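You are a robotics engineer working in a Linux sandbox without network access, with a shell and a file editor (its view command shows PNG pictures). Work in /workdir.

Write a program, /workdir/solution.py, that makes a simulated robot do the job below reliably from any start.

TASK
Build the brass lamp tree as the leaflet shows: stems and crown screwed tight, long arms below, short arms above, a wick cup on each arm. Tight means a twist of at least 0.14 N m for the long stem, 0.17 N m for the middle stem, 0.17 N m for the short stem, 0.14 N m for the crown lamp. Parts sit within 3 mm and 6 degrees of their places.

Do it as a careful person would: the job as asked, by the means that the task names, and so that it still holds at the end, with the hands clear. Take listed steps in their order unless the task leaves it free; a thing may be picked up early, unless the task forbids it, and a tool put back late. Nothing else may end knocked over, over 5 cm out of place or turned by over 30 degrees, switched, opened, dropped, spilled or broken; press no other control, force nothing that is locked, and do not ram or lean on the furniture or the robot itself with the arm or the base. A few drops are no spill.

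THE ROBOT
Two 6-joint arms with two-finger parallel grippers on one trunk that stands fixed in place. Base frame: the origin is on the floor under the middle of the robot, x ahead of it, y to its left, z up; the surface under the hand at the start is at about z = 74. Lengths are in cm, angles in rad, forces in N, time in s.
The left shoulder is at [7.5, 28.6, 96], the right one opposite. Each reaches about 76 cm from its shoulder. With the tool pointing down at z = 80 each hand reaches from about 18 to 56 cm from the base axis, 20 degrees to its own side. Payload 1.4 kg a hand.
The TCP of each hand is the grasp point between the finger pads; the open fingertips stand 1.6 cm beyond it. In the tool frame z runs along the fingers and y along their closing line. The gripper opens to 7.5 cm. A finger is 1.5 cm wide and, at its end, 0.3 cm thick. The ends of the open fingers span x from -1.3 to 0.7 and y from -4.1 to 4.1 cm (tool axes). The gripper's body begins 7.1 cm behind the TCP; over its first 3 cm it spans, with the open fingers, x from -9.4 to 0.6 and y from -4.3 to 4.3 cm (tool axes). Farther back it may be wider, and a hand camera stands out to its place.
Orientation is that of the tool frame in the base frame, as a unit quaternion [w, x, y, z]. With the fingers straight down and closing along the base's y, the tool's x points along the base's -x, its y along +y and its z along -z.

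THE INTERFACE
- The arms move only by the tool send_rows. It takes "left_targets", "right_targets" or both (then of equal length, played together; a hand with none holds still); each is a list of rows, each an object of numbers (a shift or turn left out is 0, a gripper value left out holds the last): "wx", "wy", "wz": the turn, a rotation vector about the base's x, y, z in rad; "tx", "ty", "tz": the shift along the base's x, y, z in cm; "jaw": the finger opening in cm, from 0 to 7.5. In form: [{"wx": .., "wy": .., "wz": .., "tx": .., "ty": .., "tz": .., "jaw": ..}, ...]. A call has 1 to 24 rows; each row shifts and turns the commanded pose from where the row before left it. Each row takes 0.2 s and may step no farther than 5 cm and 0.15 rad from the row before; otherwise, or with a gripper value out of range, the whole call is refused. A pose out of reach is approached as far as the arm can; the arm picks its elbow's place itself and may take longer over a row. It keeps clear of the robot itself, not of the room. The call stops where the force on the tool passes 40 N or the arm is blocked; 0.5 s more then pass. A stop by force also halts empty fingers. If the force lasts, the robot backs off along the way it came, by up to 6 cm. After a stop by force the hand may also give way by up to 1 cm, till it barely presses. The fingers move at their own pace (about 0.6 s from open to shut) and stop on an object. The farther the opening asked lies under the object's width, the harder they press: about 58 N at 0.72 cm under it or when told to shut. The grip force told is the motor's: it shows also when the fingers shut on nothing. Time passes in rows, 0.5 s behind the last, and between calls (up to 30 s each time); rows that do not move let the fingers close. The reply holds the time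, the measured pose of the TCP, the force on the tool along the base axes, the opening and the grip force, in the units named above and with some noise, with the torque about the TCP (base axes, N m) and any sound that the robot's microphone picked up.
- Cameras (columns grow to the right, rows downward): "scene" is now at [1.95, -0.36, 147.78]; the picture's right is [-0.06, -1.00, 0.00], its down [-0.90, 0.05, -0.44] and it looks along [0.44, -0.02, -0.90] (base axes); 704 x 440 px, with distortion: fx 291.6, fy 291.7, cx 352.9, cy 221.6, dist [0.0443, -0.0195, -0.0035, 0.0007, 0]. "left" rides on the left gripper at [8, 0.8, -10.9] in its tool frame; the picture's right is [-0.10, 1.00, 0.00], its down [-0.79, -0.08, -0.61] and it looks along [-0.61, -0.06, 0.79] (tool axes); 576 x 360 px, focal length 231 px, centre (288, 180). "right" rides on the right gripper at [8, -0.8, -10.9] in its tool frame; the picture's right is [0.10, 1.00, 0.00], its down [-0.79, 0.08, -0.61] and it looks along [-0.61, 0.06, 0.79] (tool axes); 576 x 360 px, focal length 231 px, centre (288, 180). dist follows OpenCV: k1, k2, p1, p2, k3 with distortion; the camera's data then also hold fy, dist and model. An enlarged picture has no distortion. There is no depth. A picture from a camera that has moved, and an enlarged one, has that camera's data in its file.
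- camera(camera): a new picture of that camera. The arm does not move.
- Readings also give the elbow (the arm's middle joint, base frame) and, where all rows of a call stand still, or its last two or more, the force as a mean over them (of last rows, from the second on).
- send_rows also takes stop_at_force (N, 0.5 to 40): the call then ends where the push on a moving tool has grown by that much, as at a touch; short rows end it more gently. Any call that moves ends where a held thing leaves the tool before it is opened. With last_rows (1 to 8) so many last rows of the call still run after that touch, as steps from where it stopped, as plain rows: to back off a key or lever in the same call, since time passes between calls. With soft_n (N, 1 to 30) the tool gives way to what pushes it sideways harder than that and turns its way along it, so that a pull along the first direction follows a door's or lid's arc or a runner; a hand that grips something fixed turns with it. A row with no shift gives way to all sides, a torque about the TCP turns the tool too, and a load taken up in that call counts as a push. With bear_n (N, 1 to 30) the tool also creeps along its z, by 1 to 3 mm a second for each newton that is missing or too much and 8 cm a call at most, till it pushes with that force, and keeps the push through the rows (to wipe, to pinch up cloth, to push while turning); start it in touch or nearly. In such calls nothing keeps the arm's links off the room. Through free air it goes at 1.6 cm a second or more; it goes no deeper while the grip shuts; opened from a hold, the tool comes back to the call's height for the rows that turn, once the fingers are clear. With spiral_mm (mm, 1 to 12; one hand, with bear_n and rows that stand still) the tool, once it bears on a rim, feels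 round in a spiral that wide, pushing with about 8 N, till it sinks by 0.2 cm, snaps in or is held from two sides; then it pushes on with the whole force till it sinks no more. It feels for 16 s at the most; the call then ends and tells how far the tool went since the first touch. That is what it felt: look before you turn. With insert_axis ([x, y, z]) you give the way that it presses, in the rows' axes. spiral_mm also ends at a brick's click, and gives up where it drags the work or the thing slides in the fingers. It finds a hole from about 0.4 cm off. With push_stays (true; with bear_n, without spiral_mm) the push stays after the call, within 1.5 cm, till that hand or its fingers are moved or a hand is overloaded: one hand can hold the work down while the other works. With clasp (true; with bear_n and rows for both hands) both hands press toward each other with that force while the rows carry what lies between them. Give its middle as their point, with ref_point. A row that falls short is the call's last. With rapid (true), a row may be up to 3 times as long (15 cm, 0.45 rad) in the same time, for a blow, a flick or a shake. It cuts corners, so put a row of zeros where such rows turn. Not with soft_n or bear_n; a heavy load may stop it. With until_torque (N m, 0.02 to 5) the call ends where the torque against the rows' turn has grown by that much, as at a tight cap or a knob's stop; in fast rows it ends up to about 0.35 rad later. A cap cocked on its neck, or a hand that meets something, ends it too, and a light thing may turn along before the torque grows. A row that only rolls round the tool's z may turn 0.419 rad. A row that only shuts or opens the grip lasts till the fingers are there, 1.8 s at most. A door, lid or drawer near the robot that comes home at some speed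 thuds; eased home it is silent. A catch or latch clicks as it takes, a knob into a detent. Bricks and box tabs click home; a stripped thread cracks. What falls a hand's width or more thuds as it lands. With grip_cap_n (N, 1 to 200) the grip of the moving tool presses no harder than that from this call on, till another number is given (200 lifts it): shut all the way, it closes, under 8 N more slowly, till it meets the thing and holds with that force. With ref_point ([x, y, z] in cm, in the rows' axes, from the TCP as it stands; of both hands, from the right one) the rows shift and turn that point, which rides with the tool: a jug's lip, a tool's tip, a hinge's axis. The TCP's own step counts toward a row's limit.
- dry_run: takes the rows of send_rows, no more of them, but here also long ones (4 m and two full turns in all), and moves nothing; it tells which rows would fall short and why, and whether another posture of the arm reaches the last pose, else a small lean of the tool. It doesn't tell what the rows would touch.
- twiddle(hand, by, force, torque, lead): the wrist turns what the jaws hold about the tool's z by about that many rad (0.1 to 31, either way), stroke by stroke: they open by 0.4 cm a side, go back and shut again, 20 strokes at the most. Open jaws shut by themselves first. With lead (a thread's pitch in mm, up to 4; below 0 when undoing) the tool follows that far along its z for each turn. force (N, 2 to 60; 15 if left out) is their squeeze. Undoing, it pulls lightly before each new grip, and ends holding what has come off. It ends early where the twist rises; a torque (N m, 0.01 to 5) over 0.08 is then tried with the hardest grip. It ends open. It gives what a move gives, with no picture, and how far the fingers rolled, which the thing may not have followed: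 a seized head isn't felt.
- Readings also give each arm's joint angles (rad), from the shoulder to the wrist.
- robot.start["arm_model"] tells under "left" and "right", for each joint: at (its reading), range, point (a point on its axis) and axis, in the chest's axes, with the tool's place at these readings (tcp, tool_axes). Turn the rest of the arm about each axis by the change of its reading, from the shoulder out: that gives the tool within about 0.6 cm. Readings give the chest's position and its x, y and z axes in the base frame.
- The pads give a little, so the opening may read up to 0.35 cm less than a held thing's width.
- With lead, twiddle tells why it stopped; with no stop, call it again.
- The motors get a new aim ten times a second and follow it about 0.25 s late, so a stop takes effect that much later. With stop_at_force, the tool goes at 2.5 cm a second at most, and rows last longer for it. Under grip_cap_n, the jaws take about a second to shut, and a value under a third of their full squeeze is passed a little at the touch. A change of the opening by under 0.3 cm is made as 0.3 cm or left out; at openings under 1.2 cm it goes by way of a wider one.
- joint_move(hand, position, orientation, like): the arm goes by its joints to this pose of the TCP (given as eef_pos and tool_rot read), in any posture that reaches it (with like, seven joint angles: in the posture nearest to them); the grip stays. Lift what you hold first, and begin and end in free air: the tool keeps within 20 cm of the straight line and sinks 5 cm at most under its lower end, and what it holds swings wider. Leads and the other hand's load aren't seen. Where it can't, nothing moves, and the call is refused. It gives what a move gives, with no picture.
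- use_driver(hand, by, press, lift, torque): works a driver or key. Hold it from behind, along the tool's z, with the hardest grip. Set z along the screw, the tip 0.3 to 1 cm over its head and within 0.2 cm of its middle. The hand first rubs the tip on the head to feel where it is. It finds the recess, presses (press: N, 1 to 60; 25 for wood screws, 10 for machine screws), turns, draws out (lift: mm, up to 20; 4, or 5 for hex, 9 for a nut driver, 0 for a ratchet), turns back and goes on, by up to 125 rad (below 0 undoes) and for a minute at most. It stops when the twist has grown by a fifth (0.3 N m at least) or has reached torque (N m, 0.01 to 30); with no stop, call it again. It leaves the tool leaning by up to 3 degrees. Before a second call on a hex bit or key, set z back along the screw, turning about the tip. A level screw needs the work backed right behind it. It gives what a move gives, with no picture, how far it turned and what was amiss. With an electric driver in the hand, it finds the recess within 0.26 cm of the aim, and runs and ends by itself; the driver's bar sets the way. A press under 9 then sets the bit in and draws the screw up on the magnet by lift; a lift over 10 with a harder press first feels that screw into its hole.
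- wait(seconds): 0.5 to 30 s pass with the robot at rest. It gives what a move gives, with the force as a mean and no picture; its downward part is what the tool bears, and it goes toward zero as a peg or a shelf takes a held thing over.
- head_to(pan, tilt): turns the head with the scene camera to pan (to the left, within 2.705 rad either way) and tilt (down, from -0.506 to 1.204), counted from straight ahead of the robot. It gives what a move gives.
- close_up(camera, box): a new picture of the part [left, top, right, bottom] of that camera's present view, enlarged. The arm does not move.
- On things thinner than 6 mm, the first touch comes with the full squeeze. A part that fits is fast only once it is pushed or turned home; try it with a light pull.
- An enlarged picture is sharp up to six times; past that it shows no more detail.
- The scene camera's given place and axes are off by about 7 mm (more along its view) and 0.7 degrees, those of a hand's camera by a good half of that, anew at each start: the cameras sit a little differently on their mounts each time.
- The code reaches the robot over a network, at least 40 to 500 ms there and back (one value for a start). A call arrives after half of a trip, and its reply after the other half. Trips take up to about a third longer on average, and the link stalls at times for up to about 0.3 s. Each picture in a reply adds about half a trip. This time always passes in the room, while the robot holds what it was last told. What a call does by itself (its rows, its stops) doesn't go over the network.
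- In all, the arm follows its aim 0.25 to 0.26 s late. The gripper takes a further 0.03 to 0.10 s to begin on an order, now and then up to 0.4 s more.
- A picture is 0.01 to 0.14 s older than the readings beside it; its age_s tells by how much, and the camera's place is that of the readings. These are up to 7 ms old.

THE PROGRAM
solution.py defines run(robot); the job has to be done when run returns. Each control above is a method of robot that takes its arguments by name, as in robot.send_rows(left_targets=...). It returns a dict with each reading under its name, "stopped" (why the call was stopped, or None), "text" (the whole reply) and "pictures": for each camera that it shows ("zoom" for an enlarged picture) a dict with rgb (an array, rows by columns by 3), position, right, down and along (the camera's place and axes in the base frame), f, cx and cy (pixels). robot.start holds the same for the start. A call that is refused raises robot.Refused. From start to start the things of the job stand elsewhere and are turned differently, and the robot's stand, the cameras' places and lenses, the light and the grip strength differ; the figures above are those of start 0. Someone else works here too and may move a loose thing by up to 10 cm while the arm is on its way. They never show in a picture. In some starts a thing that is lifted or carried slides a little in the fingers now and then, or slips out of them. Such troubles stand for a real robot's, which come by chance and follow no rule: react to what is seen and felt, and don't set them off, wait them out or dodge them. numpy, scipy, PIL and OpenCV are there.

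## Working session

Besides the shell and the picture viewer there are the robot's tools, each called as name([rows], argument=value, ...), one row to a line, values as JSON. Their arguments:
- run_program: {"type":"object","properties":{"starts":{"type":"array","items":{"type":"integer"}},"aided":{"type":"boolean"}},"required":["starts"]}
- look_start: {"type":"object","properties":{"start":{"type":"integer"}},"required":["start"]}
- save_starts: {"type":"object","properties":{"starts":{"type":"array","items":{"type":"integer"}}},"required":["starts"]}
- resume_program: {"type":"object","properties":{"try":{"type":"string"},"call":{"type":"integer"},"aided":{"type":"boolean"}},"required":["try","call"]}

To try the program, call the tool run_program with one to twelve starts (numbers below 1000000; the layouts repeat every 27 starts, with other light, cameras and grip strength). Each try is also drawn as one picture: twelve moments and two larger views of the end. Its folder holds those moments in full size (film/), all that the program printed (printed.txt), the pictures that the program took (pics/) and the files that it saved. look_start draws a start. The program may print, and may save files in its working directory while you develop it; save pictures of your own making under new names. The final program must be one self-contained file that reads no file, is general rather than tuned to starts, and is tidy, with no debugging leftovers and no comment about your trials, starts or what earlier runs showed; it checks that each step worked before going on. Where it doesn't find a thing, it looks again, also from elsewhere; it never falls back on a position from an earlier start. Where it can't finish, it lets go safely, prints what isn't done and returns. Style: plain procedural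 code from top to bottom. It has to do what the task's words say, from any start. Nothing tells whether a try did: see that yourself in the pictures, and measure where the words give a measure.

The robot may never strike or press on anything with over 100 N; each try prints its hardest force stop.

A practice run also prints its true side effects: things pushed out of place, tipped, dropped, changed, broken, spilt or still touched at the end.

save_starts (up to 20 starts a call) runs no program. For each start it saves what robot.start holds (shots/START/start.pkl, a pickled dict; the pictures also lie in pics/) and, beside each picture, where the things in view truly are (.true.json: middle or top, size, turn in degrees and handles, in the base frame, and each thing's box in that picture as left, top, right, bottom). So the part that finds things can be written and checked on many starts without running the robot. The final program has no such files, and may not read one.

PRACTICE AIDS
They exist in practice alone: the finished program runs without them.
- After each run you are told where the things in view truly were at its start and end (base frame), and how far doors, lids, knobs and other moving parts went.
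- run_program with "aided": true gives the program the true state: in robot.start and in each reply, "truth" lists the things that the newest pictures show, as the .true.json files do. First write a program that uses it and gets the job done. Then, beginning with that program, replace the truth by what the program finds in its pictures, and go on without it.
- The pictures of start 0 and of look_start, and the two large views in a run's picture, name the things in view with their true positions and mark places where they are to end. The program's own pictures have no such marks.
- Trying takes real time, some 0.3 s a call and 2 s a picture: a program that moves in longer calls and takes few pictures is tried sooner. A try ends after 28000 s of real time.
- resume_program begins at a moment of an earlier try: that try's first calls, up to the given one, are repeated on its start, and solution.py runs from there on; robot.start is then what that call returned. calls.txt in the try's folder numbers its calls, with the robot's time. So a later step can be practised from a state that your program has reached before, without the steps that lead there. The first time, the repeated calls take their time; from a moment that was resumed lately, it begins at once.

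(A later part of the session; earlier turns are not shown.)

```bash
cd /workdir && cat src/50_find.py; cat exp/dbg.py exp/dog.py exp/log.py exp/e7.py exp/e8.py tools/dry.py tools/ed.py tools/v.py
```

```text
# ---------------------------------------------------------------- finding things in a picture of the table

def stitched(pictures):
    """One picture from enlarged ones that were all taken from the same place."""
    f = pictures[0]["f"]
    spans = [(np.array([[0, 0], p["rgb"].shape[1::-1]]) - [p["cx"], p["cy"]]) * f / p["f"] for p in pictures]
    corner = np.floor(np.min(spans, (0, 1)))
    rgb = np.zeros((*np.ceil(np.max(spans, (0, 1)) - corner).astype(int)[::-1], 3), np.uint8)
    for p, span in zip(pictures, spans):
        (left, top), (right, bottom) = (span - corner + [[2], [-1]]).astype(int)
        grid = np.dstack(np.meshgrid(np.arange(left, right), np.arange(top, bottom))) + corner + 0.5
        where = grid * p["f"] / f + [p["cx"] - 0.5, p["cy"] - 0.5]
        rgb[top:bottom, left:right] = cv2.remap(p["rgb"], where.astype(np.float32), None, cv2.INTER_CUBIC)
    return {"rgb": rgb, "f": f, "cx": -corner[0], "cy": -corner[1]}


def on_level(view, pixels, height):
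    """Where the lines of sight through pixels meet a level plane."""
    camera = placed(view["camera"])
    rays = np.insert((np.asarray(pixels, float) - view["centre"]) / view["f"], 2, 1, -1) @ camera[:3, :3].T
    return camera[:3, 3] + rays * (height - camera[2, 3]) / np.minimum(rays[..., 2:], -0.02)


def shrunk(view, factor):
    rgb = cv2.resize(view["rgb"], None, fx=1 / factor, fy=1 / factor, interpolation=cv2.INTER_AREA)
    return dict(view, rgb=rgb, f=view["f"] / factor, centre=(view["centre"] + 0.5) / factor - 0.5, levels={})


def materials(rgb):
    """Masks of what looks like brass, wood, the green table and paper."""
    rgb = rgb.astype(np.float32)
    red, green, blue = rgb[..., 0], rgb[..., 1], rgb[..., 2]
    yellow = yellowness(rgb)
    brass = (yellow + np.maximum(green - 185, 0) / 150 + 0.2 * (green > 0.95 * red) > 0.54) & (yellow > 0.2)
    brass |= (red > 243) & (green > 238)
    wood = ~brass & (yellow > 0.17) & (red > green) & (green > 45)
    cloth = ~brass & (green > 1.1 * red) & (green > blue)
    paper = (blue > 150) & (abs(yellow) < 0.17)
    return [mask.astype(np.uint8) for mask in (brass, wood, cloth, paper)]


def blobs(mask, least):
    """The pixels (column, row) of each patch of at least so many, the largest first."""
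    _, labels, stats, _ = cv2.connectedComponentsWithStats(mask)
    order = [k for k in np.argsort(-stats[:, 4]) if k and stats[k, 4] >= least]
    return [np.argwhere(labels[y:y + h, x:x + w].T == k) + [x, y] for k in order for x, y, w, h in [stats[k, :4]]]


def opened(mask, size):
    return cv2.morphologyEx(mask, cv2.MORPH_OPEN, np.ones((size, size), np.uint8))


def make_thing(kind, T):
    return {"kind": kind, "shape": SHAPES[kind], "T": T, "parent": None}


def floor_under(points, boards):
    """The height of the table or of a board under each point."""
    floor = np.full(points.shape[:-1], TABLE)
    for board in boards:
        x, y, _ = np.moveaxis(apply(inverse(board["T"]), points), -1, 0)
        half_x, half_y, top = board["shape"]["box"][1]
        height = np.where((x > half_x - RAIL + 0.1) & (board["kind"] == "rack"), top, BOARD)
        floor = np.where((abs(x) < half_x - 0.1) & (abs(y) < half_y - 0.1), TABLE + height, floor)
    return floor


def settle(view, thing, boards):
    """Slides a thing along the line of sight until it rests on the table or a board."""
    sight = placed(view["camera"])[:3, 3] - middle(thing)
    points = apply(thing["T"], skin(thing["shape"]))
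    lifts = (TABLE - points[:, 2].min() + np.arange(0, 3.3, 0.05))[:, None] * sight / sight[2]
    tried = points + lifts[:, None]
    clear = np.mean(tried[..., 2] < floor_under(tried, boards) - 0.06, 1) < 0.01
    thing["T"] = moved(thing["T"], lifts[np.argmax(clear)])


def near_board(point, boards, reach):
    return any(shape_distance(b["shape"], apply(inverse(b["T"]), point)) < reach for b in boards)


def find_boards(view, small, wood):
    boards = []
    for pixels in blobs(opened(wood, 5), 1500)[:4]:
        (x, y), size, angle = cv2.minAreaRect(on_level(small, pixels[::3], TABLE + 1.2)[:, :2].astype(np.float32))
        kind = "rack" if max(size) > 22 else "peg board"
        if 11 < max(size) < 36 and min(size) > 3.5 and all(b["kind"] != kind for b in boards):
            yaw = wrap(np.radians(angle) + (np.pi / 2 if size[0] > size[1] else 0), np.pi)
            tries = []
            for extra in (-0.04, 0, 0.04, np.pi):
                board = make_thing(kind, shift(x, y, TABLE) @ turn(2, yaw + extra))
                board["T"] = moved(board["T"], likely_shifts(view, [board], [], 3.0)[0])
                settle(view, board, [])
                shares, _, _ = fit([(view, board)], [belief(board, [1, 1, 0.001], [1e-4, 1e-4, 0.1])],
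                                   spreads=(0.3, 0.2, 0.1, 0.06))
                tries.append((shares[0], board))
            share, board = max(tries, key=lambda t: t[0])
            boards += [board] * bool(share > 0.3)
    return boards


def attitudes(kind, leaning):
    """Rests and rotations in which to look for a kind: lying on the table, or propped up anyhow."""
    rests = RESTS[kind]
    if leaning and "arm" in kind:
        rests = [(roll, pitch) for roll in (0, 30, -30, 60, -60, 90, -90, 120, -120) for pitch in (-18, 2, 22)]
    elif leaning:
        rests = [(0, pitch) for pitch in ((55, 70, 82, 95, 108, 122) if "stem" in kind else (12, 28, 50, 85))]
    found = []
    for rest, (roll, pitch) in enumerate(np.radians(rests)):
        yaws = [0] if pitch == 0 and "arm" not in kind else np.arange(24) * np.pi / 12
        found += [(rest, turn(2, yaw) @ turn(1, pitch) @ turn(0, roll)) for yaw in yaws]
    return found


def best_cover(small, evidence, pixels, kind, R):
    """How well a kind, turned by R, can cover the patch of those pixels, and the thing that does so."""
    shape, centre = SHAPES[kind], on_level(small, pixels.mean(0), TABLE + 1.2)
    scale = small["f"] / project(small, centre)[1]
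    half = int(shape["radius"] * scale * 1.2) + 2
    corner = np.round(pixels.mean(0)).astype(int) - half
    thing = make_thing(kind, moved(R, centre - apply(R, shape["middle"])))
    stamp = paint(np.zeros((2 * half, 2 * half), np.uint8), small, thing, 1, corner)
    x, y, w, h = cv2.boundingRect(stamp)
    start = np.minimum(pixels.min(0), pixels.max(0) - [w, h]) - 4
    size = np.maximum(pixels.max(0), pixels.min(0) + [w, h]) + 5 - start
    window = cv2.getRectSubPix(evidence, size.tolist(), (start + (size - 1) / 2).tolist())
    scores = cv2.matchTemplate(window, stamp[y:y + h, x:x + w].astype(np.float32), cv2.TM_CCORR)
    _, score, _, best = cv2.minMaxLoc(scores)
    slide = placed(small["camera"])[:3, :2] @ (start + best - corner - [x, y]) / scale
    return score / len(pixels), dict(thing, T=moved(thing["T"], slide))


def silhouette_guesses(small, evidence, pixels, kinds, leaning):
    """A few different things whose silhouettes cover the patch well."""
    soft, rough, hopeless = cv2.GaussianBlur(evidence, (0, 0), 1.0), [], set()
    for kind in kinds:
        for rest, R in attitudes(kind, leaning):
            if kind not in hopeless:
                score = best_cover(small, soft, pixels, kind, R)[0]
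                rough.append((score, (kind, rest), R))
                hopeless |= {kind} if score < -3.5 else set()
    rough = sorted(rough, key=lambda g: -g[0])[:150]
    varied = [g for k, g in enumerate(rough) if sum(better[1] == g[1] for better in rough[:k]) < 2][:14]
    guesses = [max((best_cover(small, evidence, pixels, kind, turn(2, yaw) @ R) for yaw in (-0.09, 0, 0.09)),
                   key=lambda g: g[0]) for _, (kind, _), R in varied]
    guesses.sort(key=lambda g: oddness(g[1]) - g[0])
    return [thing for score, thing in guesses[:6] if score > guesses[0][0] - 0.2]


def oddness(thing):
    """A small handicap for a thing that has fallen over."""
    return 0.07 * (thing["T"][2, 2] < (-0.6 if "arm" in thing["kind"] or "stem" in thing["kind"] else 0.9))


def overlap(small, evidence, thing, pixels):
    """1 where a thing's silhouette is just the patch of those pixels, less where either stands out."""
    corner = np.round(project(small, middle(thing))[0]).astype(int) - 110
    stamp = paint(np.zeros((221, 221), np.uint8), small, thing, 1, corner)
    window = cv2.getRectSubPix(evidence, (221, 221), (corner + 110.0).tolist())
    local = np.clip(pixels - corner, 0, 220)
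    covered = cv2.dilate(stamp, None)[local[:, 1], local[:, 0]].sum()
    bare = -np.minimum(window, 0)[cv2.erode(stamp, None) > 0].sum()
    return covered / len(pixels), bare / max(stamp.sum(), 1)


def turn_to_slots(views, hub, others):
    """Turns a hub about its axis until its slots lie on the dark places of its face."""
    angles = np.arange(120) * np.pi / 60
    period = 120 // SLOTS[hub["kind"]]
    darkness = np.zeros(120)
    for view in views:
        eye = placed(view["camera"])[:3, 3]
        face = HUB_HEIGHT * (apply(inverse(placed(hub)), eye)[2] > 0)
        ring = apply(placed(hub) @ turn(2, angles), [(SLOT_RADIUS + d, 0, face) for d in (-0.2, 0, 0.2)])
        pixels = project(view, ring)[0]
        covered = hidden_from(eye, ring.reshape(-1, 3), [o for o in others if o is not hub]).reshape(120, 3)
        seen = in_picture(view, pixels) & ~covered
        if seen.sum() > 30:
            red = colours_at(view, pixels, 1)[..., 0]
            darkness += np.sum(seen * np.clip(0.55 - red / (np.percentile(red[seen], 70) + 1), -0.15, 0.3), 1)
    folded = darkness.reshape(-1, period).sum(0)
    best = np.argmax(sum(np.roll(folded, k) * (5 - abs(k)) for k in range(-4, 5)))
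    hub["T"] = hub["T"] @ turn(2, wrap(angles[best], angles[period]))


def identify(view, small, evidence, pixels, kinds, boards, others):
    """The thing that a patch of brass shows, or None."""
    best = (0, {"quality": 0})
    by_board = near_board(on_level(small, pixels.mean(0), TABLE + 1.2), boards, 5)
    for leaning in (False, True)[:1 + by_board]:
        for thing in silhouette_guesses(small, evidence, pixels, kinds, leaning):
            settle(view, thing, boards)
            tilt = 0.25 if leaning else 0.02 if "arm" in thing["kind"] or thing["T"][2, 2] < 0.9 else 0.002
            for spreads in ((0.25, 0.15, 0.1), (0.07, 0.04)):
                if "hub" in thing["kind"]:
                    turn_to_slots([view], thing, others)
                shares, _, _ = fit([(view, thing)], [belief(thing, [1, 1, tilt * 4], [tilt, tilt, 0.3])], others, spreads)
                settle(view, thing, boards)
            covered, bare = overlap(small, evidence, thing, pixels)
            thing["quality"] = 0.6 * shares[0] + 0.4 * covered - 2 * bare - 0.02 * leaning - oddness(thing)
            best = max(best, (thing["quality"] + 0.5 * covered, thing), key=lambda b: b[0])
        if best[1]["quality"] > 0.84:
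            break
    return best[1] if best[1]["quality"] > 0.52 else None


def brass_evidence(small, region, boards):
    """1 where the view shows a part, -1 where it shows none, about 0 where the rail could hide one."""
    brass, wood, _, _ = materials(small["rgb"])
    wooden, rail = np.zeros_like(brass), np.zeros_like(brass)
    for board in boards:
        paint(wooden, small, board, 1)
        if board["kind"] == "rack":
            paint(rail, small, dict(board, shape=RAIL_SHAPE), 1)
    pale = wood & cv2.dilate(brass, None, iterations=4) | (small["rgb"][..., 0] > 200) & region
    brass |= pale & (1 - cv2.dilate(wooden, None, iterations=2))
    _, labels, stats, _ = cv2.connectedComponentsWithStats(1 - brass, connectivity=4)
    return np.where(brass | (stats[labels, 4] < 110), 1, np.where(rail, -0.15, -1)).astype(np.float32)


def find_parts(view, small, region, kinds, boards, known):
    """Things of those kinds in a region of the small view, apart from the known frames."""
    evidence = brass_evidence(small, region, boards)
    found, covers, given_up = [], list(known), np.zeros_like(region)
    for _ in range(45):
        if covers:
            taken = np.zeros_like(region)
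            for frame in covers:
                paint(taken, small, frame, 1)
            evidence[cv2.dilate(taken, None, iterations=2) > 0] = 0
        patches = blobs(((evidence > 0) & (region > 0) & (given_up == 0)).astype(np.uint8), 45)
        if not patches:
            break
        thing = identify(view, small, evidence, patches[0], kinds, boards, boards + known + found)
        covers = [thing] if thing else []
        found += covers
        if not thing:
            given_up[patches[0][:, 1], patches[0][:, 0]] = 1
    return found


def find_table(small, cloth, paper):
    """The table's outline in the room, the ends of the leaflet's lower edge, and the free top's mask."""
    green = 1 - opened(1 - opened(cloth, 7), 25)
    outline = cv2.convexHull(blobs(green, 1)[0].astype(np.int32))
    region = cv2.erode(cv2.fillPoly(np.zeros_like(cloth), [outline], 1), None, iterations=3)
    leaflet = None
    for pixels in blobs(opened(paper, 3) & region, 1500)[:1]:
        sheet = cv2.convexHull(pixels.astype(np.int32))
        cv2.fillPoly(region, [sheet], 0)
        corners = on_level(small, cv2.approxPolyDP(sheet, 4, True)[:, 0], TABLE)
        sides = np.stack([corners, np.roll(corners, -1, 0)], 1)
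        leaflet = min(sides, key=lambda s: s[:, 0].mean() - 2 * min(abs(s[0, 1] - s[1, 1]), 20))
    return on_level(small, outline[:, 0], TABLE)[:, :2].astype(np.float32), leaflet, region


import traceback
SHOTS=[];STATE={'n':0,'clock':0}
class Spy:
    def __init__(s,r): s.r=r;s.start=r.start;s.Refused=r.Refused
    def __getattr__(s,n):
        def call(**k):
            out=getattr(s.r,n)(**k);STATE['n']+=1;STATE['clock']=out.get('clock',STATE['clock'])
            if out.get('stopped'): say('STOPPED',n,out['stopped'])
            t=out.get('text','')
            for l in t.split('\n'):
                if 'sound' in l or 'heard' in l: say('SOUND',l)
            return out
        return call
OUT=open("log.txt","w")
def say(*a): print('[%d %.0fs]'%(STATE['n'],STATE['clock']),*a,flush=True,file=OUT)
def overlay(view,frames,others=(),text=''):
    im=view['rgb'][...,::-1].copy()
    for f in frames:
        e=visible_edges(view,f,others)
        if len(e[0]):
            for p in edge_geometry(view,f,e)[1]: cv2.circle(im,tuple(np.round(p*16).astype(int)),14,(0,0,255),-1,cv2.LINE_AA,4)
    cv2.putText(im,text,(3,18),0,.6,(255,255,255),2);return im
def snap(view,frames=(),others=(),text=''):
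    name='v%04d_%d.jpg'%(view.get('n',STATE['n']),len(SHOTS)%10);SHOTS.append(name);cv2.imwrite(name,overlay(view,frames,others,'%d %s'%(view.get('n',STATE['n']),text)))
_make_view=make_view
def make_view(p,c): return dict(_make_view(p,c),n=STATE['n'])
_refit=refit
def refit(view,frames,free,*a,**k):
    T0=free['T'].copy();s=_refit(view,frames,free,*a,**k);d=difference(free['T'],T0)
    what=free.get('kind') or free.get('side') or 'cam '+free.get('name','')
    say('  refit',what,'%.2f'%s,(d[:3]*10).round(1),(d[3:]*1e3).round(0))
    if 'side' not in free: snap(view,frames+(STATE['world']['tree'] if 'world' in STATE else []),a[2],'%s %.2f'%(what,s))
    return s
_home_in=home_in
def home_in(hand,goal,point=(0,0,0),**k):
    n=STATE['n'];d0=difference(goal@shift(*point),hand['T']@shift(*point));r=_home_in(hand,goal,point,**k);d=difference(goal@shift(*point),hand['T']@shift(*point))
    say('  home',r,STATE['n']-n,(d0[:3]*10).round(1),'->',(d[:3]*10).round(1),(d[3:]*1e3).round(0));return r
def save(world,name):
    def strip(w,r):
        w['robot']=r
        for h in w['hands'].values(): h['robot']=r
    r=world['robot'];strip(world,None);pickle.dump((world,STATE['n']),open(name+'.pkl','wb'));strip(world,r);say('SAVED',name)
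def restore(robot,path):
    world,STATE['n']=pickle.load(open(path,'rb'));world['robot']=robot
    for h in world['hands'].values(): h['robot']=robot
    for f in frames_in(world):
        if 'kind' in f: f['shape']=SHAPES[f['kind']]
    STATE['world']=world;return world
def brief(hand):
    r,h=hand['reply'],hand['side'];return 'tcp %s jaw %.2f F %s M %s'%(hand['T'][:3,3].round(2),hand['jaw'],r[h+'_contact_force'],r[h+'_wrist_torque'])
def run(robot):
    watchdog(LIMIT)
    try: trial(Spy(robot))
    except Exception: traceback.print_exc(file=__import__('sys').stdout)
    say('cpu %.0f'%time.process_time())
    pickle.dump(MOVES,open('moves.pkl','wb'))
MOVES=[];_follow=follow
def follow(hand,path,jaw=None,pace=1.0,free=True,**k):
    q0=hand['q'];r=_follow(hand,path,jaw,pace,free,**k)
    MOVES.append(dict(side=hand['side'],q0=q0,prev=([q0]+list(path))[-2],goal=path[-1],q=hand['q'],lag=joints_for(SHOULDERS[hand['side']],hand['aim'])+hand['offset']-hand['q'],pace=pace,free=free and not r,held=hand['held'] and hand['held']['kind'],n=STATE['n']));return r
def truths(robot,cam,names,box=None):
    r=robot.camera(camera=cam) if box is None else robot.close_up(camera=cam,box=box)
    return [(t['name'][:9],t.get('centre'),t.get('turn',t.get('yaw')),t.get('tilt')) for t in r.get('truth') or [] if any(n in t['name'] for n in names)]
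def extra(r): return [l for l in r['text'].split('\n') if not l.startswith(('left_','right_','chest','head','clock'))]
def true_of(world,point,names):
    c=pixels_in(world['scene'],point);r=world['robot'].close_up(camera='scene',box=[c[0]-56,c[1]-35,c[0]+56,c[1]+35])
    return [(t['name'][:9],t['foot_top_z'],t['yaw'],t['tilt']) for t in r.get('truth') or [] if any(n in t['name'] for n in names)]
def lagof(hand): return ((joints_for(SHOULDERS[hand['side']],hand['aim'])+hand['offset']-hand['q'])*1e3).round(0)
import signal, faulthandler
class TimeUp(BaseException): pass
def watchdog(seconds):
    def ring(*a): raise TimeUp()
    try: faulthandler.dump_traceback_later(seconds+90,exit=True,file=open('hang.txt','w'))
    except Exception as e: print('no faulthandler',e)
    try: signal.signal(signal.SIGALRM,ring);signal.alarm(seconds)
    except Exception as e: print('no alarm',e)
import pickle,time
np.set_printoptions(precision=3,suppress=True,linewidth=200)
LOG=[]
def shot(robot,tag,cam,box=None):
    r=robot.camera(camera=cam) if box is None else robot.close_up(camera=cam,box=[float(b) for b in box])
    p=dict(r['pictures'][cam if box is None else 'zoom'])
    p.update(tag=tag,cam=cam,box=box,read={k:v for k,v in r.items() if k not in('pictures','text')})
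    LOG.append(p);return p
def dump():
    for p in LOG: p['rgb']=cv2.imencode('.png',p['rgb'])[1]
    pickle.dump(LOG,open('log.pkl','wb'))
LIMIT=900
def trial(robot):
    world=STATE['world']=make_world(robot)
    for h in SIDE: say(h,world['hands'][h]['errors'][:12])
    say(len(world['loose']),world['table'].min(0))
    save(world,'w0')
    hand=world['builder']=world['hands']['left']
    get=lambda k:[t for t in world['loose'] if t['kind']==k][0]
    foot=get('foot');spots=free_spots(world,foot,7.5)
    goals=resting('foot',(0,0),spots,RANDOM.uniform(0,6.3,len(spots)))
    plan=plan_carry(world,hand,foot,*grasps_from_above('foot'),goals,abs(norm(spots[:,:2]-[6,30])-31)*.1+abs(spots[:,1]-20)*.012)
    say(plan['cost'],plan['goal'][:3,3])
    pick(world,foot,plan);say(brief(hand));set_down(world,hand,plan['goal']);world['site']=foot['T'][:2,3]
    world['loose']=without(world['loose'],foot);world['tree']=[foot];save(world,'w1')
    stem=get('long stem');seats=shift(0,0,3.8)@turn(2,np.arange(24)*np.pi/12)
    goal=fetch(world,stem,*grasps_from_above('long stem'),foot['T']@seats);save(world,'w2')
    say('height',insert(world,hand,foot,inverse(foot['T'])@goal,.97),brief(hand));save(world,'w3')
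LIMIT=600
def trial(robot):
    world=restore(robot,'/workdir/runs/015_start13/w3.pkl');hand=world['hands']['left'];foot=world['tree'][0]
    axis=foot['T'][:2,3];z=hand['T'][2,3]
    angles=np.arange(-2.4,2.4,.02)+np.arctan2(*(axis-hand['base'][:2,3])[::-1])
    def Q(z): 
        q=joints_for(hand['base'],shift(*axis,z)@turn(2,angles[::-1])@turn(1,np.pi));return q[joint_room(hand,q)>.08]
    def show(t): say(t,true_of(world,middle(foot)+4*UP,('foot','long stem')),'z %.2f'%hand['T'][2,3],hand['reply']['left_grip_force'],hand['reply']['left_wrist_torque'][2],'roll %.2f'%hand['q'][5],lagof(hand))
    for k in range(7):
        relax(hand,3.6);q=Q(z);back=q[q[:,5]<hand['q'][5]-.1][::15][::-1]
        follow(hand,list(back)+[q[0]]);show('open');relax(hand,0,grip_cap_n=(200,200,10,20,200,200,200)[k])
        for part in np.array_split(q[6::6],3): follow(hand,list(part),free=False,carrying=False);show('stroke')
        z-=.07
# kinematic dry run of solution.py with perfect vision: python tools/dry.py layout...
import pickle,sys,os,time
os.makedirs('/tmp/dry',exist_ok=True);os.chdir('/tmp/dry');exec(compile(open('/workdir/solution.py').read(),'/workdir/solution.py','exec'))
LAY=pickle.load(open('/workdir/cache/layouts','rb'))
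class R:
    class Refused(Exception): pass
    def __init__(s):
        s.start=pickle.load(open('/workdir/shots/0/start.pkl','rb'));s.T={h:forward(SHOULDERS[h],read_joints(s.start,h)) for h in SIDE};s.t=0
        s.q={h:read_joints(s.start,h) for h in SIDE};s.jaw={h:7.5 for h in SIDE};s.width=0
    def rep(s):
        r=dict(s.start,stopped=None,clock=s.t,text='')
        for h in SIDE:
            q=s.q[h];T=forward(SHOULDERS[h],q);k=SIDE[h];r[h+'_joint angles']=[-k*q[0],q[1],0,q[2],q[3],k*q[4]+np.pi/2,-k*q[5]];r[h+'_eef_pos']=T[:3,3];r[h+'_tool_rot']=np.roll(Rotation.from_matrix(T[:3,:3]).as_quat(),1);r[h+'_gripper_width']=s.jaw[h]
        r['pictures']=dict(r['pictures'],zoom=r['pictures']['scene']);return r
    def send_rows(s,**k):
        s.t+=.8
        for h in SIDE:
            for w in k.get(h+'_targets',[]):
                d=np.array([w[a] for a in('tx','ty','tz','wx','wy','wz')]);m=3 if k.get('rapid') else 1;assert norm(d[:3])<5*m and norm(d[3:])<.15*m,d;s.T[h]=nudged(s.T[h],d);s.t+=.2
                a=joints_for(SHOULDERS[h],s.T[h]);s.q[h]=np.clip(s.q[h],a-FRICTION,a+FRICTION)
                if 'jaw' in w: s.jaw[h]=w['jaw'] or s.width-.15;s.t+=.5
        return s.rep()
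    def __getattr__(s,n): return lambda **k:s.rep()
def first_survey(w):
    for k in('boards','loose'): w[k]=[make_thing(a,b.copy()) for a,b in lay[k]]
    w['scene']['T']=lay['scene']
def note_table(w,v): w['table']=lay['table'];w['fixtures']=[leaflet_frame(lay['edge'])]
def sighting(w,h): return dict(read=h['q']-h['offset'],T=h['T'],covariance=np.eye(6)*1e-6)
find_mount=adjust_all=look_at=look_at_held=watch=lambda *a,**k:True
_pick=pick
def pick(w,t,p): r.width=p['width'];return _pick(w,t,p)
_say=say;OUT=sys.stdout
def say(*a):
    if not str(a[0]).startswith('  '): _say(*a)
def save(*a): pass
if os.path.exists('/workdir/tools/dry_more.py'): exec(open('/workdir/tools/dry_more.py').read())
for n in sys.argv[1:]:
    lay=LAY[int(n)];r=R();STATE['n']=0;print('=== layout',n);run(r)
import glob
def sub(a,b,count=1):
    hits=[p for p in sorted(glob.glob('/workdir/src/*.py')) if a in open(p).read()]
    assert len(hits)==1 and (count!=1 or open(hits[0]).read().count(a)==1),(hits,a)
    s=open(hits[0]).read();open(hits[0],'w').write(s.replace(a,b))
def fn(name,text):
    "replace the top-level function of that name by text"
    import re
    hits=[p for p in sorted(glob.glob('/workdir/src/*.py')) if '\ndef %s('%name in open(p).read()];assert len(hits)==1,(name,hits)
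    s=open(hits[0]).read();i=s.index('\ndef %s('%name)+1;m=re.search(r'\n\n\n(?=\S|$)',s[i:]);j=i+m.end()
    open(hits[0],'w').write(s[:i]+(text.strip('\n')+'\n\n\n' if text else '')+s[j:])
# python tools/v.py RUN cols scale n1 n2 ... | a-b
import sys,glob,cv2
sys.path.insert(0,'/workdir/tools');from plot import grid
d=sorted(glob.glob('/workdir/runs/'+sys.argv[1]))[-1] if glob.glob('/workdir/runs/'+sys.argv[1]) else sorted(glob.glob('/workdir/runs/'+sys.argv[1]+'*'))[-1];fs=[]
for a in sys.argv[4:]:
    if a[0].isdigit():
        r=[int(x) for x in a.split('-')]
        for n in range(r[0],r[-1]+1): fs+=sorted(glob.glob(d+'/v%04d_*.jpg'%n))
    else: fs+=sorted(glob.glob(d+'/'+a))
k=float(sys.argv[3]);ims=[cv2.imread(f) for f in fs];ims=[cv2.resize(i,(int(576*k),int(576*k*i.shape[0]/i.shape[1])),interpolation=cv2.INTER_AREA) for i in ims]
grid(ims,min(int(sys.argv[2]),len(ims)),'/workdir/pics/m.png');print(len(ims))
# NOTES (dev only)
Leaflet order: foot, long stem, 4-hub, middle stem, 3-hub, short stem, 4 long arms, 3 short arms, crown, 4 lower cups, 3 upper cups. From above: one short arm midway between two long arms.
Kinematics (exp/kin.py fk/ik, exact): base (6,+-30,96), r0=2, 26.4, 25.224 (-0.2402), 7.4, tcp=(4.4,0,16.63). limits: wrist pitch/yaw +-1.536, roll +-2.059.
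Rows continue from the COMMANDED pose. Joint dead bands mrad [8,30,23,17,11,13], stick-slip jumps 5-10 mrad. real time ~0.75 x sim time, picture ~1 s, up to 12 starts run in parallel.
truth lists only first 16 things in view. Sizes: foot 12x4.8, stems 2.8x9.2 2.4x8.2 2.2x4.6, hubs 5.2/4.8x1.8, cup 4x2.9, crown 5.6x5.5, arms 8.6/5.8 x1.5x3.6
Survey data: runs/006_start{0,5}, runs/007_start{1..13}/log.pkl (tools/data.py load/truth/ortho). Photos: runs/008,009
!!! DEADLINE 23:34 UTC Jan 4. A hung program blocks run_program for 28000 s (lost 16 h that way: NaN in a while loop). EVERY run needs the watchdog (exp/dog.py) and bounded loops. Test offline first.
Don't view a picture in the same batch as the script that makes it unless sure it works (wastes context).
```

View /workdir/start0/pics/000_scene.png

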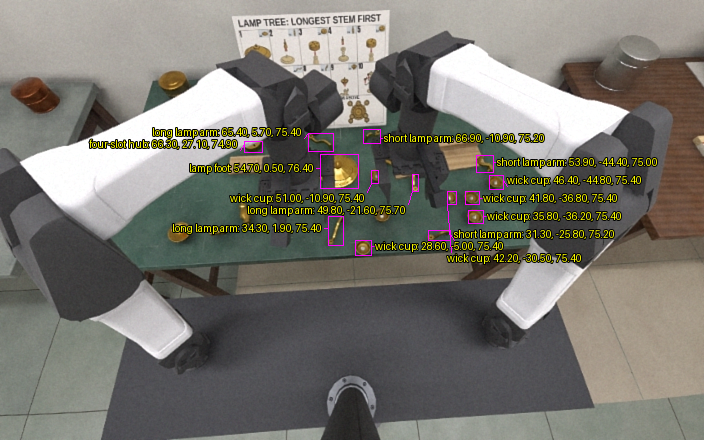

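```bash
cd /workdir && ls pics runs cache | head -150; cat runs/015_start13/log.txt | cut -c1-170 | head -90; cat tools/plot.py tools/layouts.py
```

```text
cache:
006_start0
006_start5
007_start1
007_start10
007_start11
007_start12
007_start13
007_start2
007_start3
007_start4
007_start6
007_start7
007_start8
007_start9
011_start14
011_start15
011_start16
011_start17
011_start18
011_start19
011_start20
011_start21
011_start22
011_start23
011_start24
011_start25
kinerr
kinerr011_start1
kinerr011_start2
layouts

pics:
m.png
m2.png

runs:
003_start6
004_start6
005_start2
005_start6
006_start0
006_start5
007_start1
007_start10
007_start11
007_start12
007_start13
007_start2
007_start3
007_start4
007_start6
007_start7
007_start8
007_start9
008_start0
008_start5
008_start6
008_start7
008_start8
009_start32
009_start34
010_start5
010_start7
011_start14
011_start15
011_start16
011_start17
011_start18
011_start19
011_start20
011_start21
011_start22
011_start23
011_start24
011_start25
012_start0
012_start1
012_start2
013_start13
014_start13
015_start13
016_start13
017_start13
018_start13
import numpy as np,cv2
COL=[(0,0,220),(0,150,0),(220,0,0),(0,150,200),(160,0,160),(120,120,0),(0,0,0)]
def plot(series,title='',size=(450,300),lines=True):
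    W,H=size;im=np.full((H,W,3),255,np.uint8)
    X=np.concatenate([s[0] for s in series]);Y=np.concatenate([s[1] for s in series])
    x0,x1,y0,y1=X.min(),X.max()+1e-9,Y.min(),Y.max()+1e-9
    f=lambda x,y:(int(40+(x-x0)/(x1-x0)*(W-50)),int(H-20-(y-y0)/(y1-y0)*(H-40)))
    def ticks(a,b):
        s=10**np.floor(np.log10((b-a)/2));s*=[m for m in (0.5,1,2,5,10) if (b-a)/(s*m)<=10][0]
        return np.arange(np.ceil(a/s),np.floor(b/s)+1)*s
    for x in ticks(x0,x1): cv2.line(im,f(x,y0),f(x,y1),(220,220,220));cv2.putText(im,'%g'%round(x,6),(f(x,y0)[0]-8,H-6),0,0.35,(0,0,0))
    for y in ticks(y0,y1): cv2.line(im,f(x0,y),f(x1,y),(220,220,220));cv2.putText(im,'%g'%round(y,6),(2,f(x0,y)[1]+4),0,0.35,(0,0,0))
    for k,(x,y) in enumerate(series):
        p=[f(a,b) for a,b in zip(x,y)]
        for q in p: cv2.circle(im,q,2,COL[k%7],-1)
        if lines: cv2.polylines(im,[np.array(p)],False,COL[k%7])
    cv2.putText(im,title,(45,13),0,0.45,(0,0,0))
    return im
def grid(ims,n,path=None):
    H=max(i.shape[0] for i in ims);W=max(i.shape[1] for i in ims)
    ims=[cv2.copyMakeBorder(i,0,H-i.shape[0],0,W-i.shape[1],0) for i in ims]
    ims=ims+[np.zeros_like(ims[0])]*(-len(ims)%n)
    g=np.vstack([np.hstack(ims[i:i+n]) for i in range(0,len(ims),n)])
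    if path: cv2.imwrite(path,g)
    return g
exec(open('/workdir/tools/det.py').read())
out={}
for d in sorted(glob.glob('/workdir/runs/00[67]_*')+glob.glob('/workdir/runs/011_*')):
    L,view,boards,parts,leaflet,dt=detect(d);w={};note_table(w,view)
    out[int(d.split('start')[1])]=dict(boards=[(b['kind'],b['T']) for b in boards],loose=[(b['kind'],b['T']) for b in parts],table=w['table'],edge=leaflet,scene=view['camera']['T'])
pickle.dump(out,open('/workdir/cache/layouts','wb'))cat: runs/015_start13/log.txt: No such file or directory
```

```bash
cd /workdir && ls runs/015_start13 | head -80 | tr '\n' ' '; echo; cut -c1-150 runs/015_start13/printed.txt | head -70; cut -c1-220 runs/018_start13/log.txt | tail -14
```

```text
calls.txt film film.png hang.txt moves.pkl pics printed.txt solution.py v0045_0.jpg v0048_1.jpg v0055_2.jpg v0057_3.jpg v0063_4.jpg v0065_5.jpg v0068_6.jpg v0077_7.jpg v0079_8.jpg v0087_9.jpg v0089_0.jpg v0094_1.jpg v0103_2.jpg v0105_3.jpg v0106_4.jpg v0111_5.jpg v0112_6.jpg v0115_7.jpg v0116_8.jpg v0124_9.jpg v0125_0.jpg w0.pkl w1.pkl w2.pkl w3.pkl 
[42 58s] left [-0.002 -0.002 -0.001 -0.028  0.012 -0.065 -0.309  0.284 -0.106  0.001 -0.015 -0.007]
[42 58s] right [-0.    -0.001 -0.001 -0.002  0.011 -0.006  0.196 -0.006 -0.167 -0.002 -0.014 -0.003]
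[42 58s] 21 [ 26.922 -65.75 ]
[42 58s] SAVED w0
[42 58s] 0.5248695291187049 [34.751 45.466 74.   ]
[45 66s]   refit foot 0.83 [ 0.   0.8 -0.5] [-1.  4.  0.]
[46 67s]   home True 1 [ 0.5 13.4 -8.9] -> [ 1.1 -0.1 -0.2] [-2. -7.  7.]
[48 68s]   refit foot 0.82 [-0.5  0.5  0.5] [ 4. -1. 19.]
[51 72s]   home True 3 [-0.3 -1.5 -3.8] -> [-0.1 -0.4 -0.1] [ 0. -1. -2.]
[55 77s]   refit foot 0.82 [0.1 1.  0.1] [-13.   1.   0.]
[55 77s] tcp [48.28  4.61 79.09] jaw 2.65 F [-3.4, 1.5, -14.9] M [0.02, -0.12, 0.04]
[57 81s]   refit foot 0.79 [ 0.7  0.7 -0.6] [-20.  44.   1.]
[58 83s]   home True 0 [-1.6 -2.1 -0.6] -> [-1.6 -2.1 -0.6] [-4.  4.  6.]
[63 88s]   refit foot 0.79 [0.7 0.6 1.2] [ 5.  2. -9.]
[63 88s] SAVED w1
[65 91s]   refit long stem 0.79 [-5.1 -1.7 -3. ] [ -3.  39. -11.]
[66 92s]   home True 1 [17.1 -0.3 -5.6] -> [-2.3 -0.9 -0.7] [  9.  16. -28.]
[68 93s]   refit long stem 0.78 [ 4.8 -0.5  2.5] [  1. -13.   6.]
[73 98s]   home True 5 [ 5.4 -2.3 -3.2] -> [ 0.3 -0.2  0.1] [ 1. -0.  3.]
[77 103s]   refit long stem 0.88 [ 0.   1.4 -0.4] [ -6.  -3. -10.]
[79 107s]   refit long stem 0.86 [ 0.3  0.1 -0.1] [-1.  4. -1.]
[82 110s]   home True 2 [-0.8 -1.  -0.5] -> [-0.8 -1.  -1. ] [2. 9. 3.]
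[87 116s]   refit long stem 0.85 [2.5 3.3 2.8] [12.  7. -0.]
[89 119s]   refit long stem 0.80 [-5.4 -6.1  0.6] [11. 10.  1.]
[92 123s]   home True 3 [ -2.4  -0.9 -17.3] -> [-0.6 -1.8  1.5] [-5.  2.  0.]
[94 125s]   refit long stem 0.79 [-0.6  1.3 -1.2] [ 5.  2. -5.]
[99 130s]   home True 5 [-1.7  5.1 -8.2] -> [-0.  -0.4 -0.4] [ 1. -2. -1.]
[103 134s]   refit long stem 0.83 [-2.9 -2.  -0.6] [19. -5.  0.]
[103 134s] SAVED w2
[105 138s]   refit left 0.87 [ 1.3  1.1 -0.6] [ 6. -2.  0.]
[105 138s]   refit long stem 0.82 [-0.1 -0.   0.2] [0. 1. 0.]
[106 138s]   refit cam scene 0.82 [ 1.6 -1.5 -4. ] [ 6. -1. -0.]
[110 143s]   home True 4 [ -0.9  -4.5 -17.6] -> [0.1 0.2 0.1] [ 1.  6. -0.]
[111 143s]   refit left 0.83 [ 0.  -0.4 -0.1] [3. 1. 0.]
[111 143s]   refit long stem 0.82 [-0.2 -0.   0.1] [ 0. -2.  0.]
[112 143s]   refit cam scene 0.74 [ 4.7 -0.5  1.7] [ 3.  4. -1.]
[114 145s]   home True 2 [ 0.3 -0.1  1. ] -> [0.  0.2 1.1] [-1.  8.  6.]
[115 145s]   refit left 0.82 [-0.  -0.6  0.3] [0. 1. 0.]
[115 145s]   refit long stem 0.82 [ 0.2 -0.1 -0.5] [ 2. -2.  0.]
[116 145s]   refit cam scene 0.76 [ 5.8 -1.   1. ] [ 4.  6. -1.]
[123 153s]   home False 7 [0.2 0.7 0.9] -> [-0.3  0.7  1.3] [-3.  6. -1.]
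[124 153s]   refit left 0.86 [-0.7  0.7 -0. ] [1. 2. 0.]
[124 153s]   refit long stem 0.81 [ 0.2 -0.  -0.5] [ 1. -2.  0.]
[125 153s]   refit cam scene 0.75 [ 6.3 -1.2  1. ] [ 4.  6. -2.]
[131 160s]   home True 6 [ 0.6 -0.2  1.5] -> [ 0.1 -0.1  0.3] [-2.  7. -6.]
[132 162s] height 0.5507621389407262 tcp [34.99 45.24 85.27] jaw 2.11 F [-2.7, -1.8, 1.2] M [-0.04, 0.28, -0.04]
[132 162s] SAVED w3
[132 162s] cpu 12
[178 256s] stroke [('lamp foot', [74.0, 78.8], -89.0, 0)] z 85.41 19.5 0.09 roll 1.76 [ -1. -12.   0.  -6.   1.  43.]
[183 270s] open [('lamp foot', [74.0, 78.8], -89.0, 0)] z 85.46 0.1 -0.02 roll -2.03 [-11.  -5.  -1.   1.  -5. -14.]
[186 275s] stroke [('lamp foot', [74.0, 78.8], -89.0, 0)] z 85.36 49.5 0.09 roll -0.67 [-10.  16.  -7. -11.   3.  41.]
[188 278s] stroke [('lamp foot', [74.0, 78.8], -89.0, 0)] z 85.35 50.4 0.13 roll 0.50 [ -8. -19.  10. -21.  -3.  46.]
[190 282s] stroke [('lamp foot', [74.0, 78.8], -89.0, 0)] z 85.30 50.0 0.11 roll 1.76 [ -1. -19.   9. -17.   4.  40.]
[195 295s] open [('lamp foot', [74.0, 78.8], -89.0, 0)] z 85.21 0.1 -0.02 roll -2.03 [ -8.  -5. -10.  11.  -7.  -9.]
[198 300s] stroke [('lamp foot', [74.0, 78.8], -89.0, 0)] z 85.15 49.9 0.11 roll -0.67 [-11.  16. -13.  -1.   2.  42.]
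[200 304s] stroke [('lamp foot', [74.0, 78.8], -89.0, 0)] z 85.12 49.7 0.1 roll 0.50 [ -9. -22.   8. -15.   2.  42.]
[202 308s] stroke [('lamp foot', [74.0, 78.8], -89.0, 0)] z 85.09 49.7 0.08 roll 1.76 [ -1. -23.   7. -13.   6.  43.]
[207 321s] open [('lamp foot', [74.0, 78.8], -89.0, 0)] z 85.19 0.1 -0.05 roll -2.03 [-10. -11.   2.   4.  -7. -14.]
[210 326s] stroke [('lamp foot', [74.0, 78.8], -89.0, 0)] z 85.08 50.0 0.46 roll -0.69 [-19.  17. -16.   0.  11.  65.]
[212 330s] stroke [('lamp foot', [74.0, 78.8], -89.0, 0)] z 85.04 50.5 0.31 roll 0.47 [-15. -24.   9. -19.   0.  73.]
[214 334s] stroke [('lamp foot', [74.0, 78.8], -89.0, 0)] z 85.02 50.1 0.45 roll 1.73 [ -4. -14.  -4.   6.  10.  71.]
[214 334s] cpu 1
```

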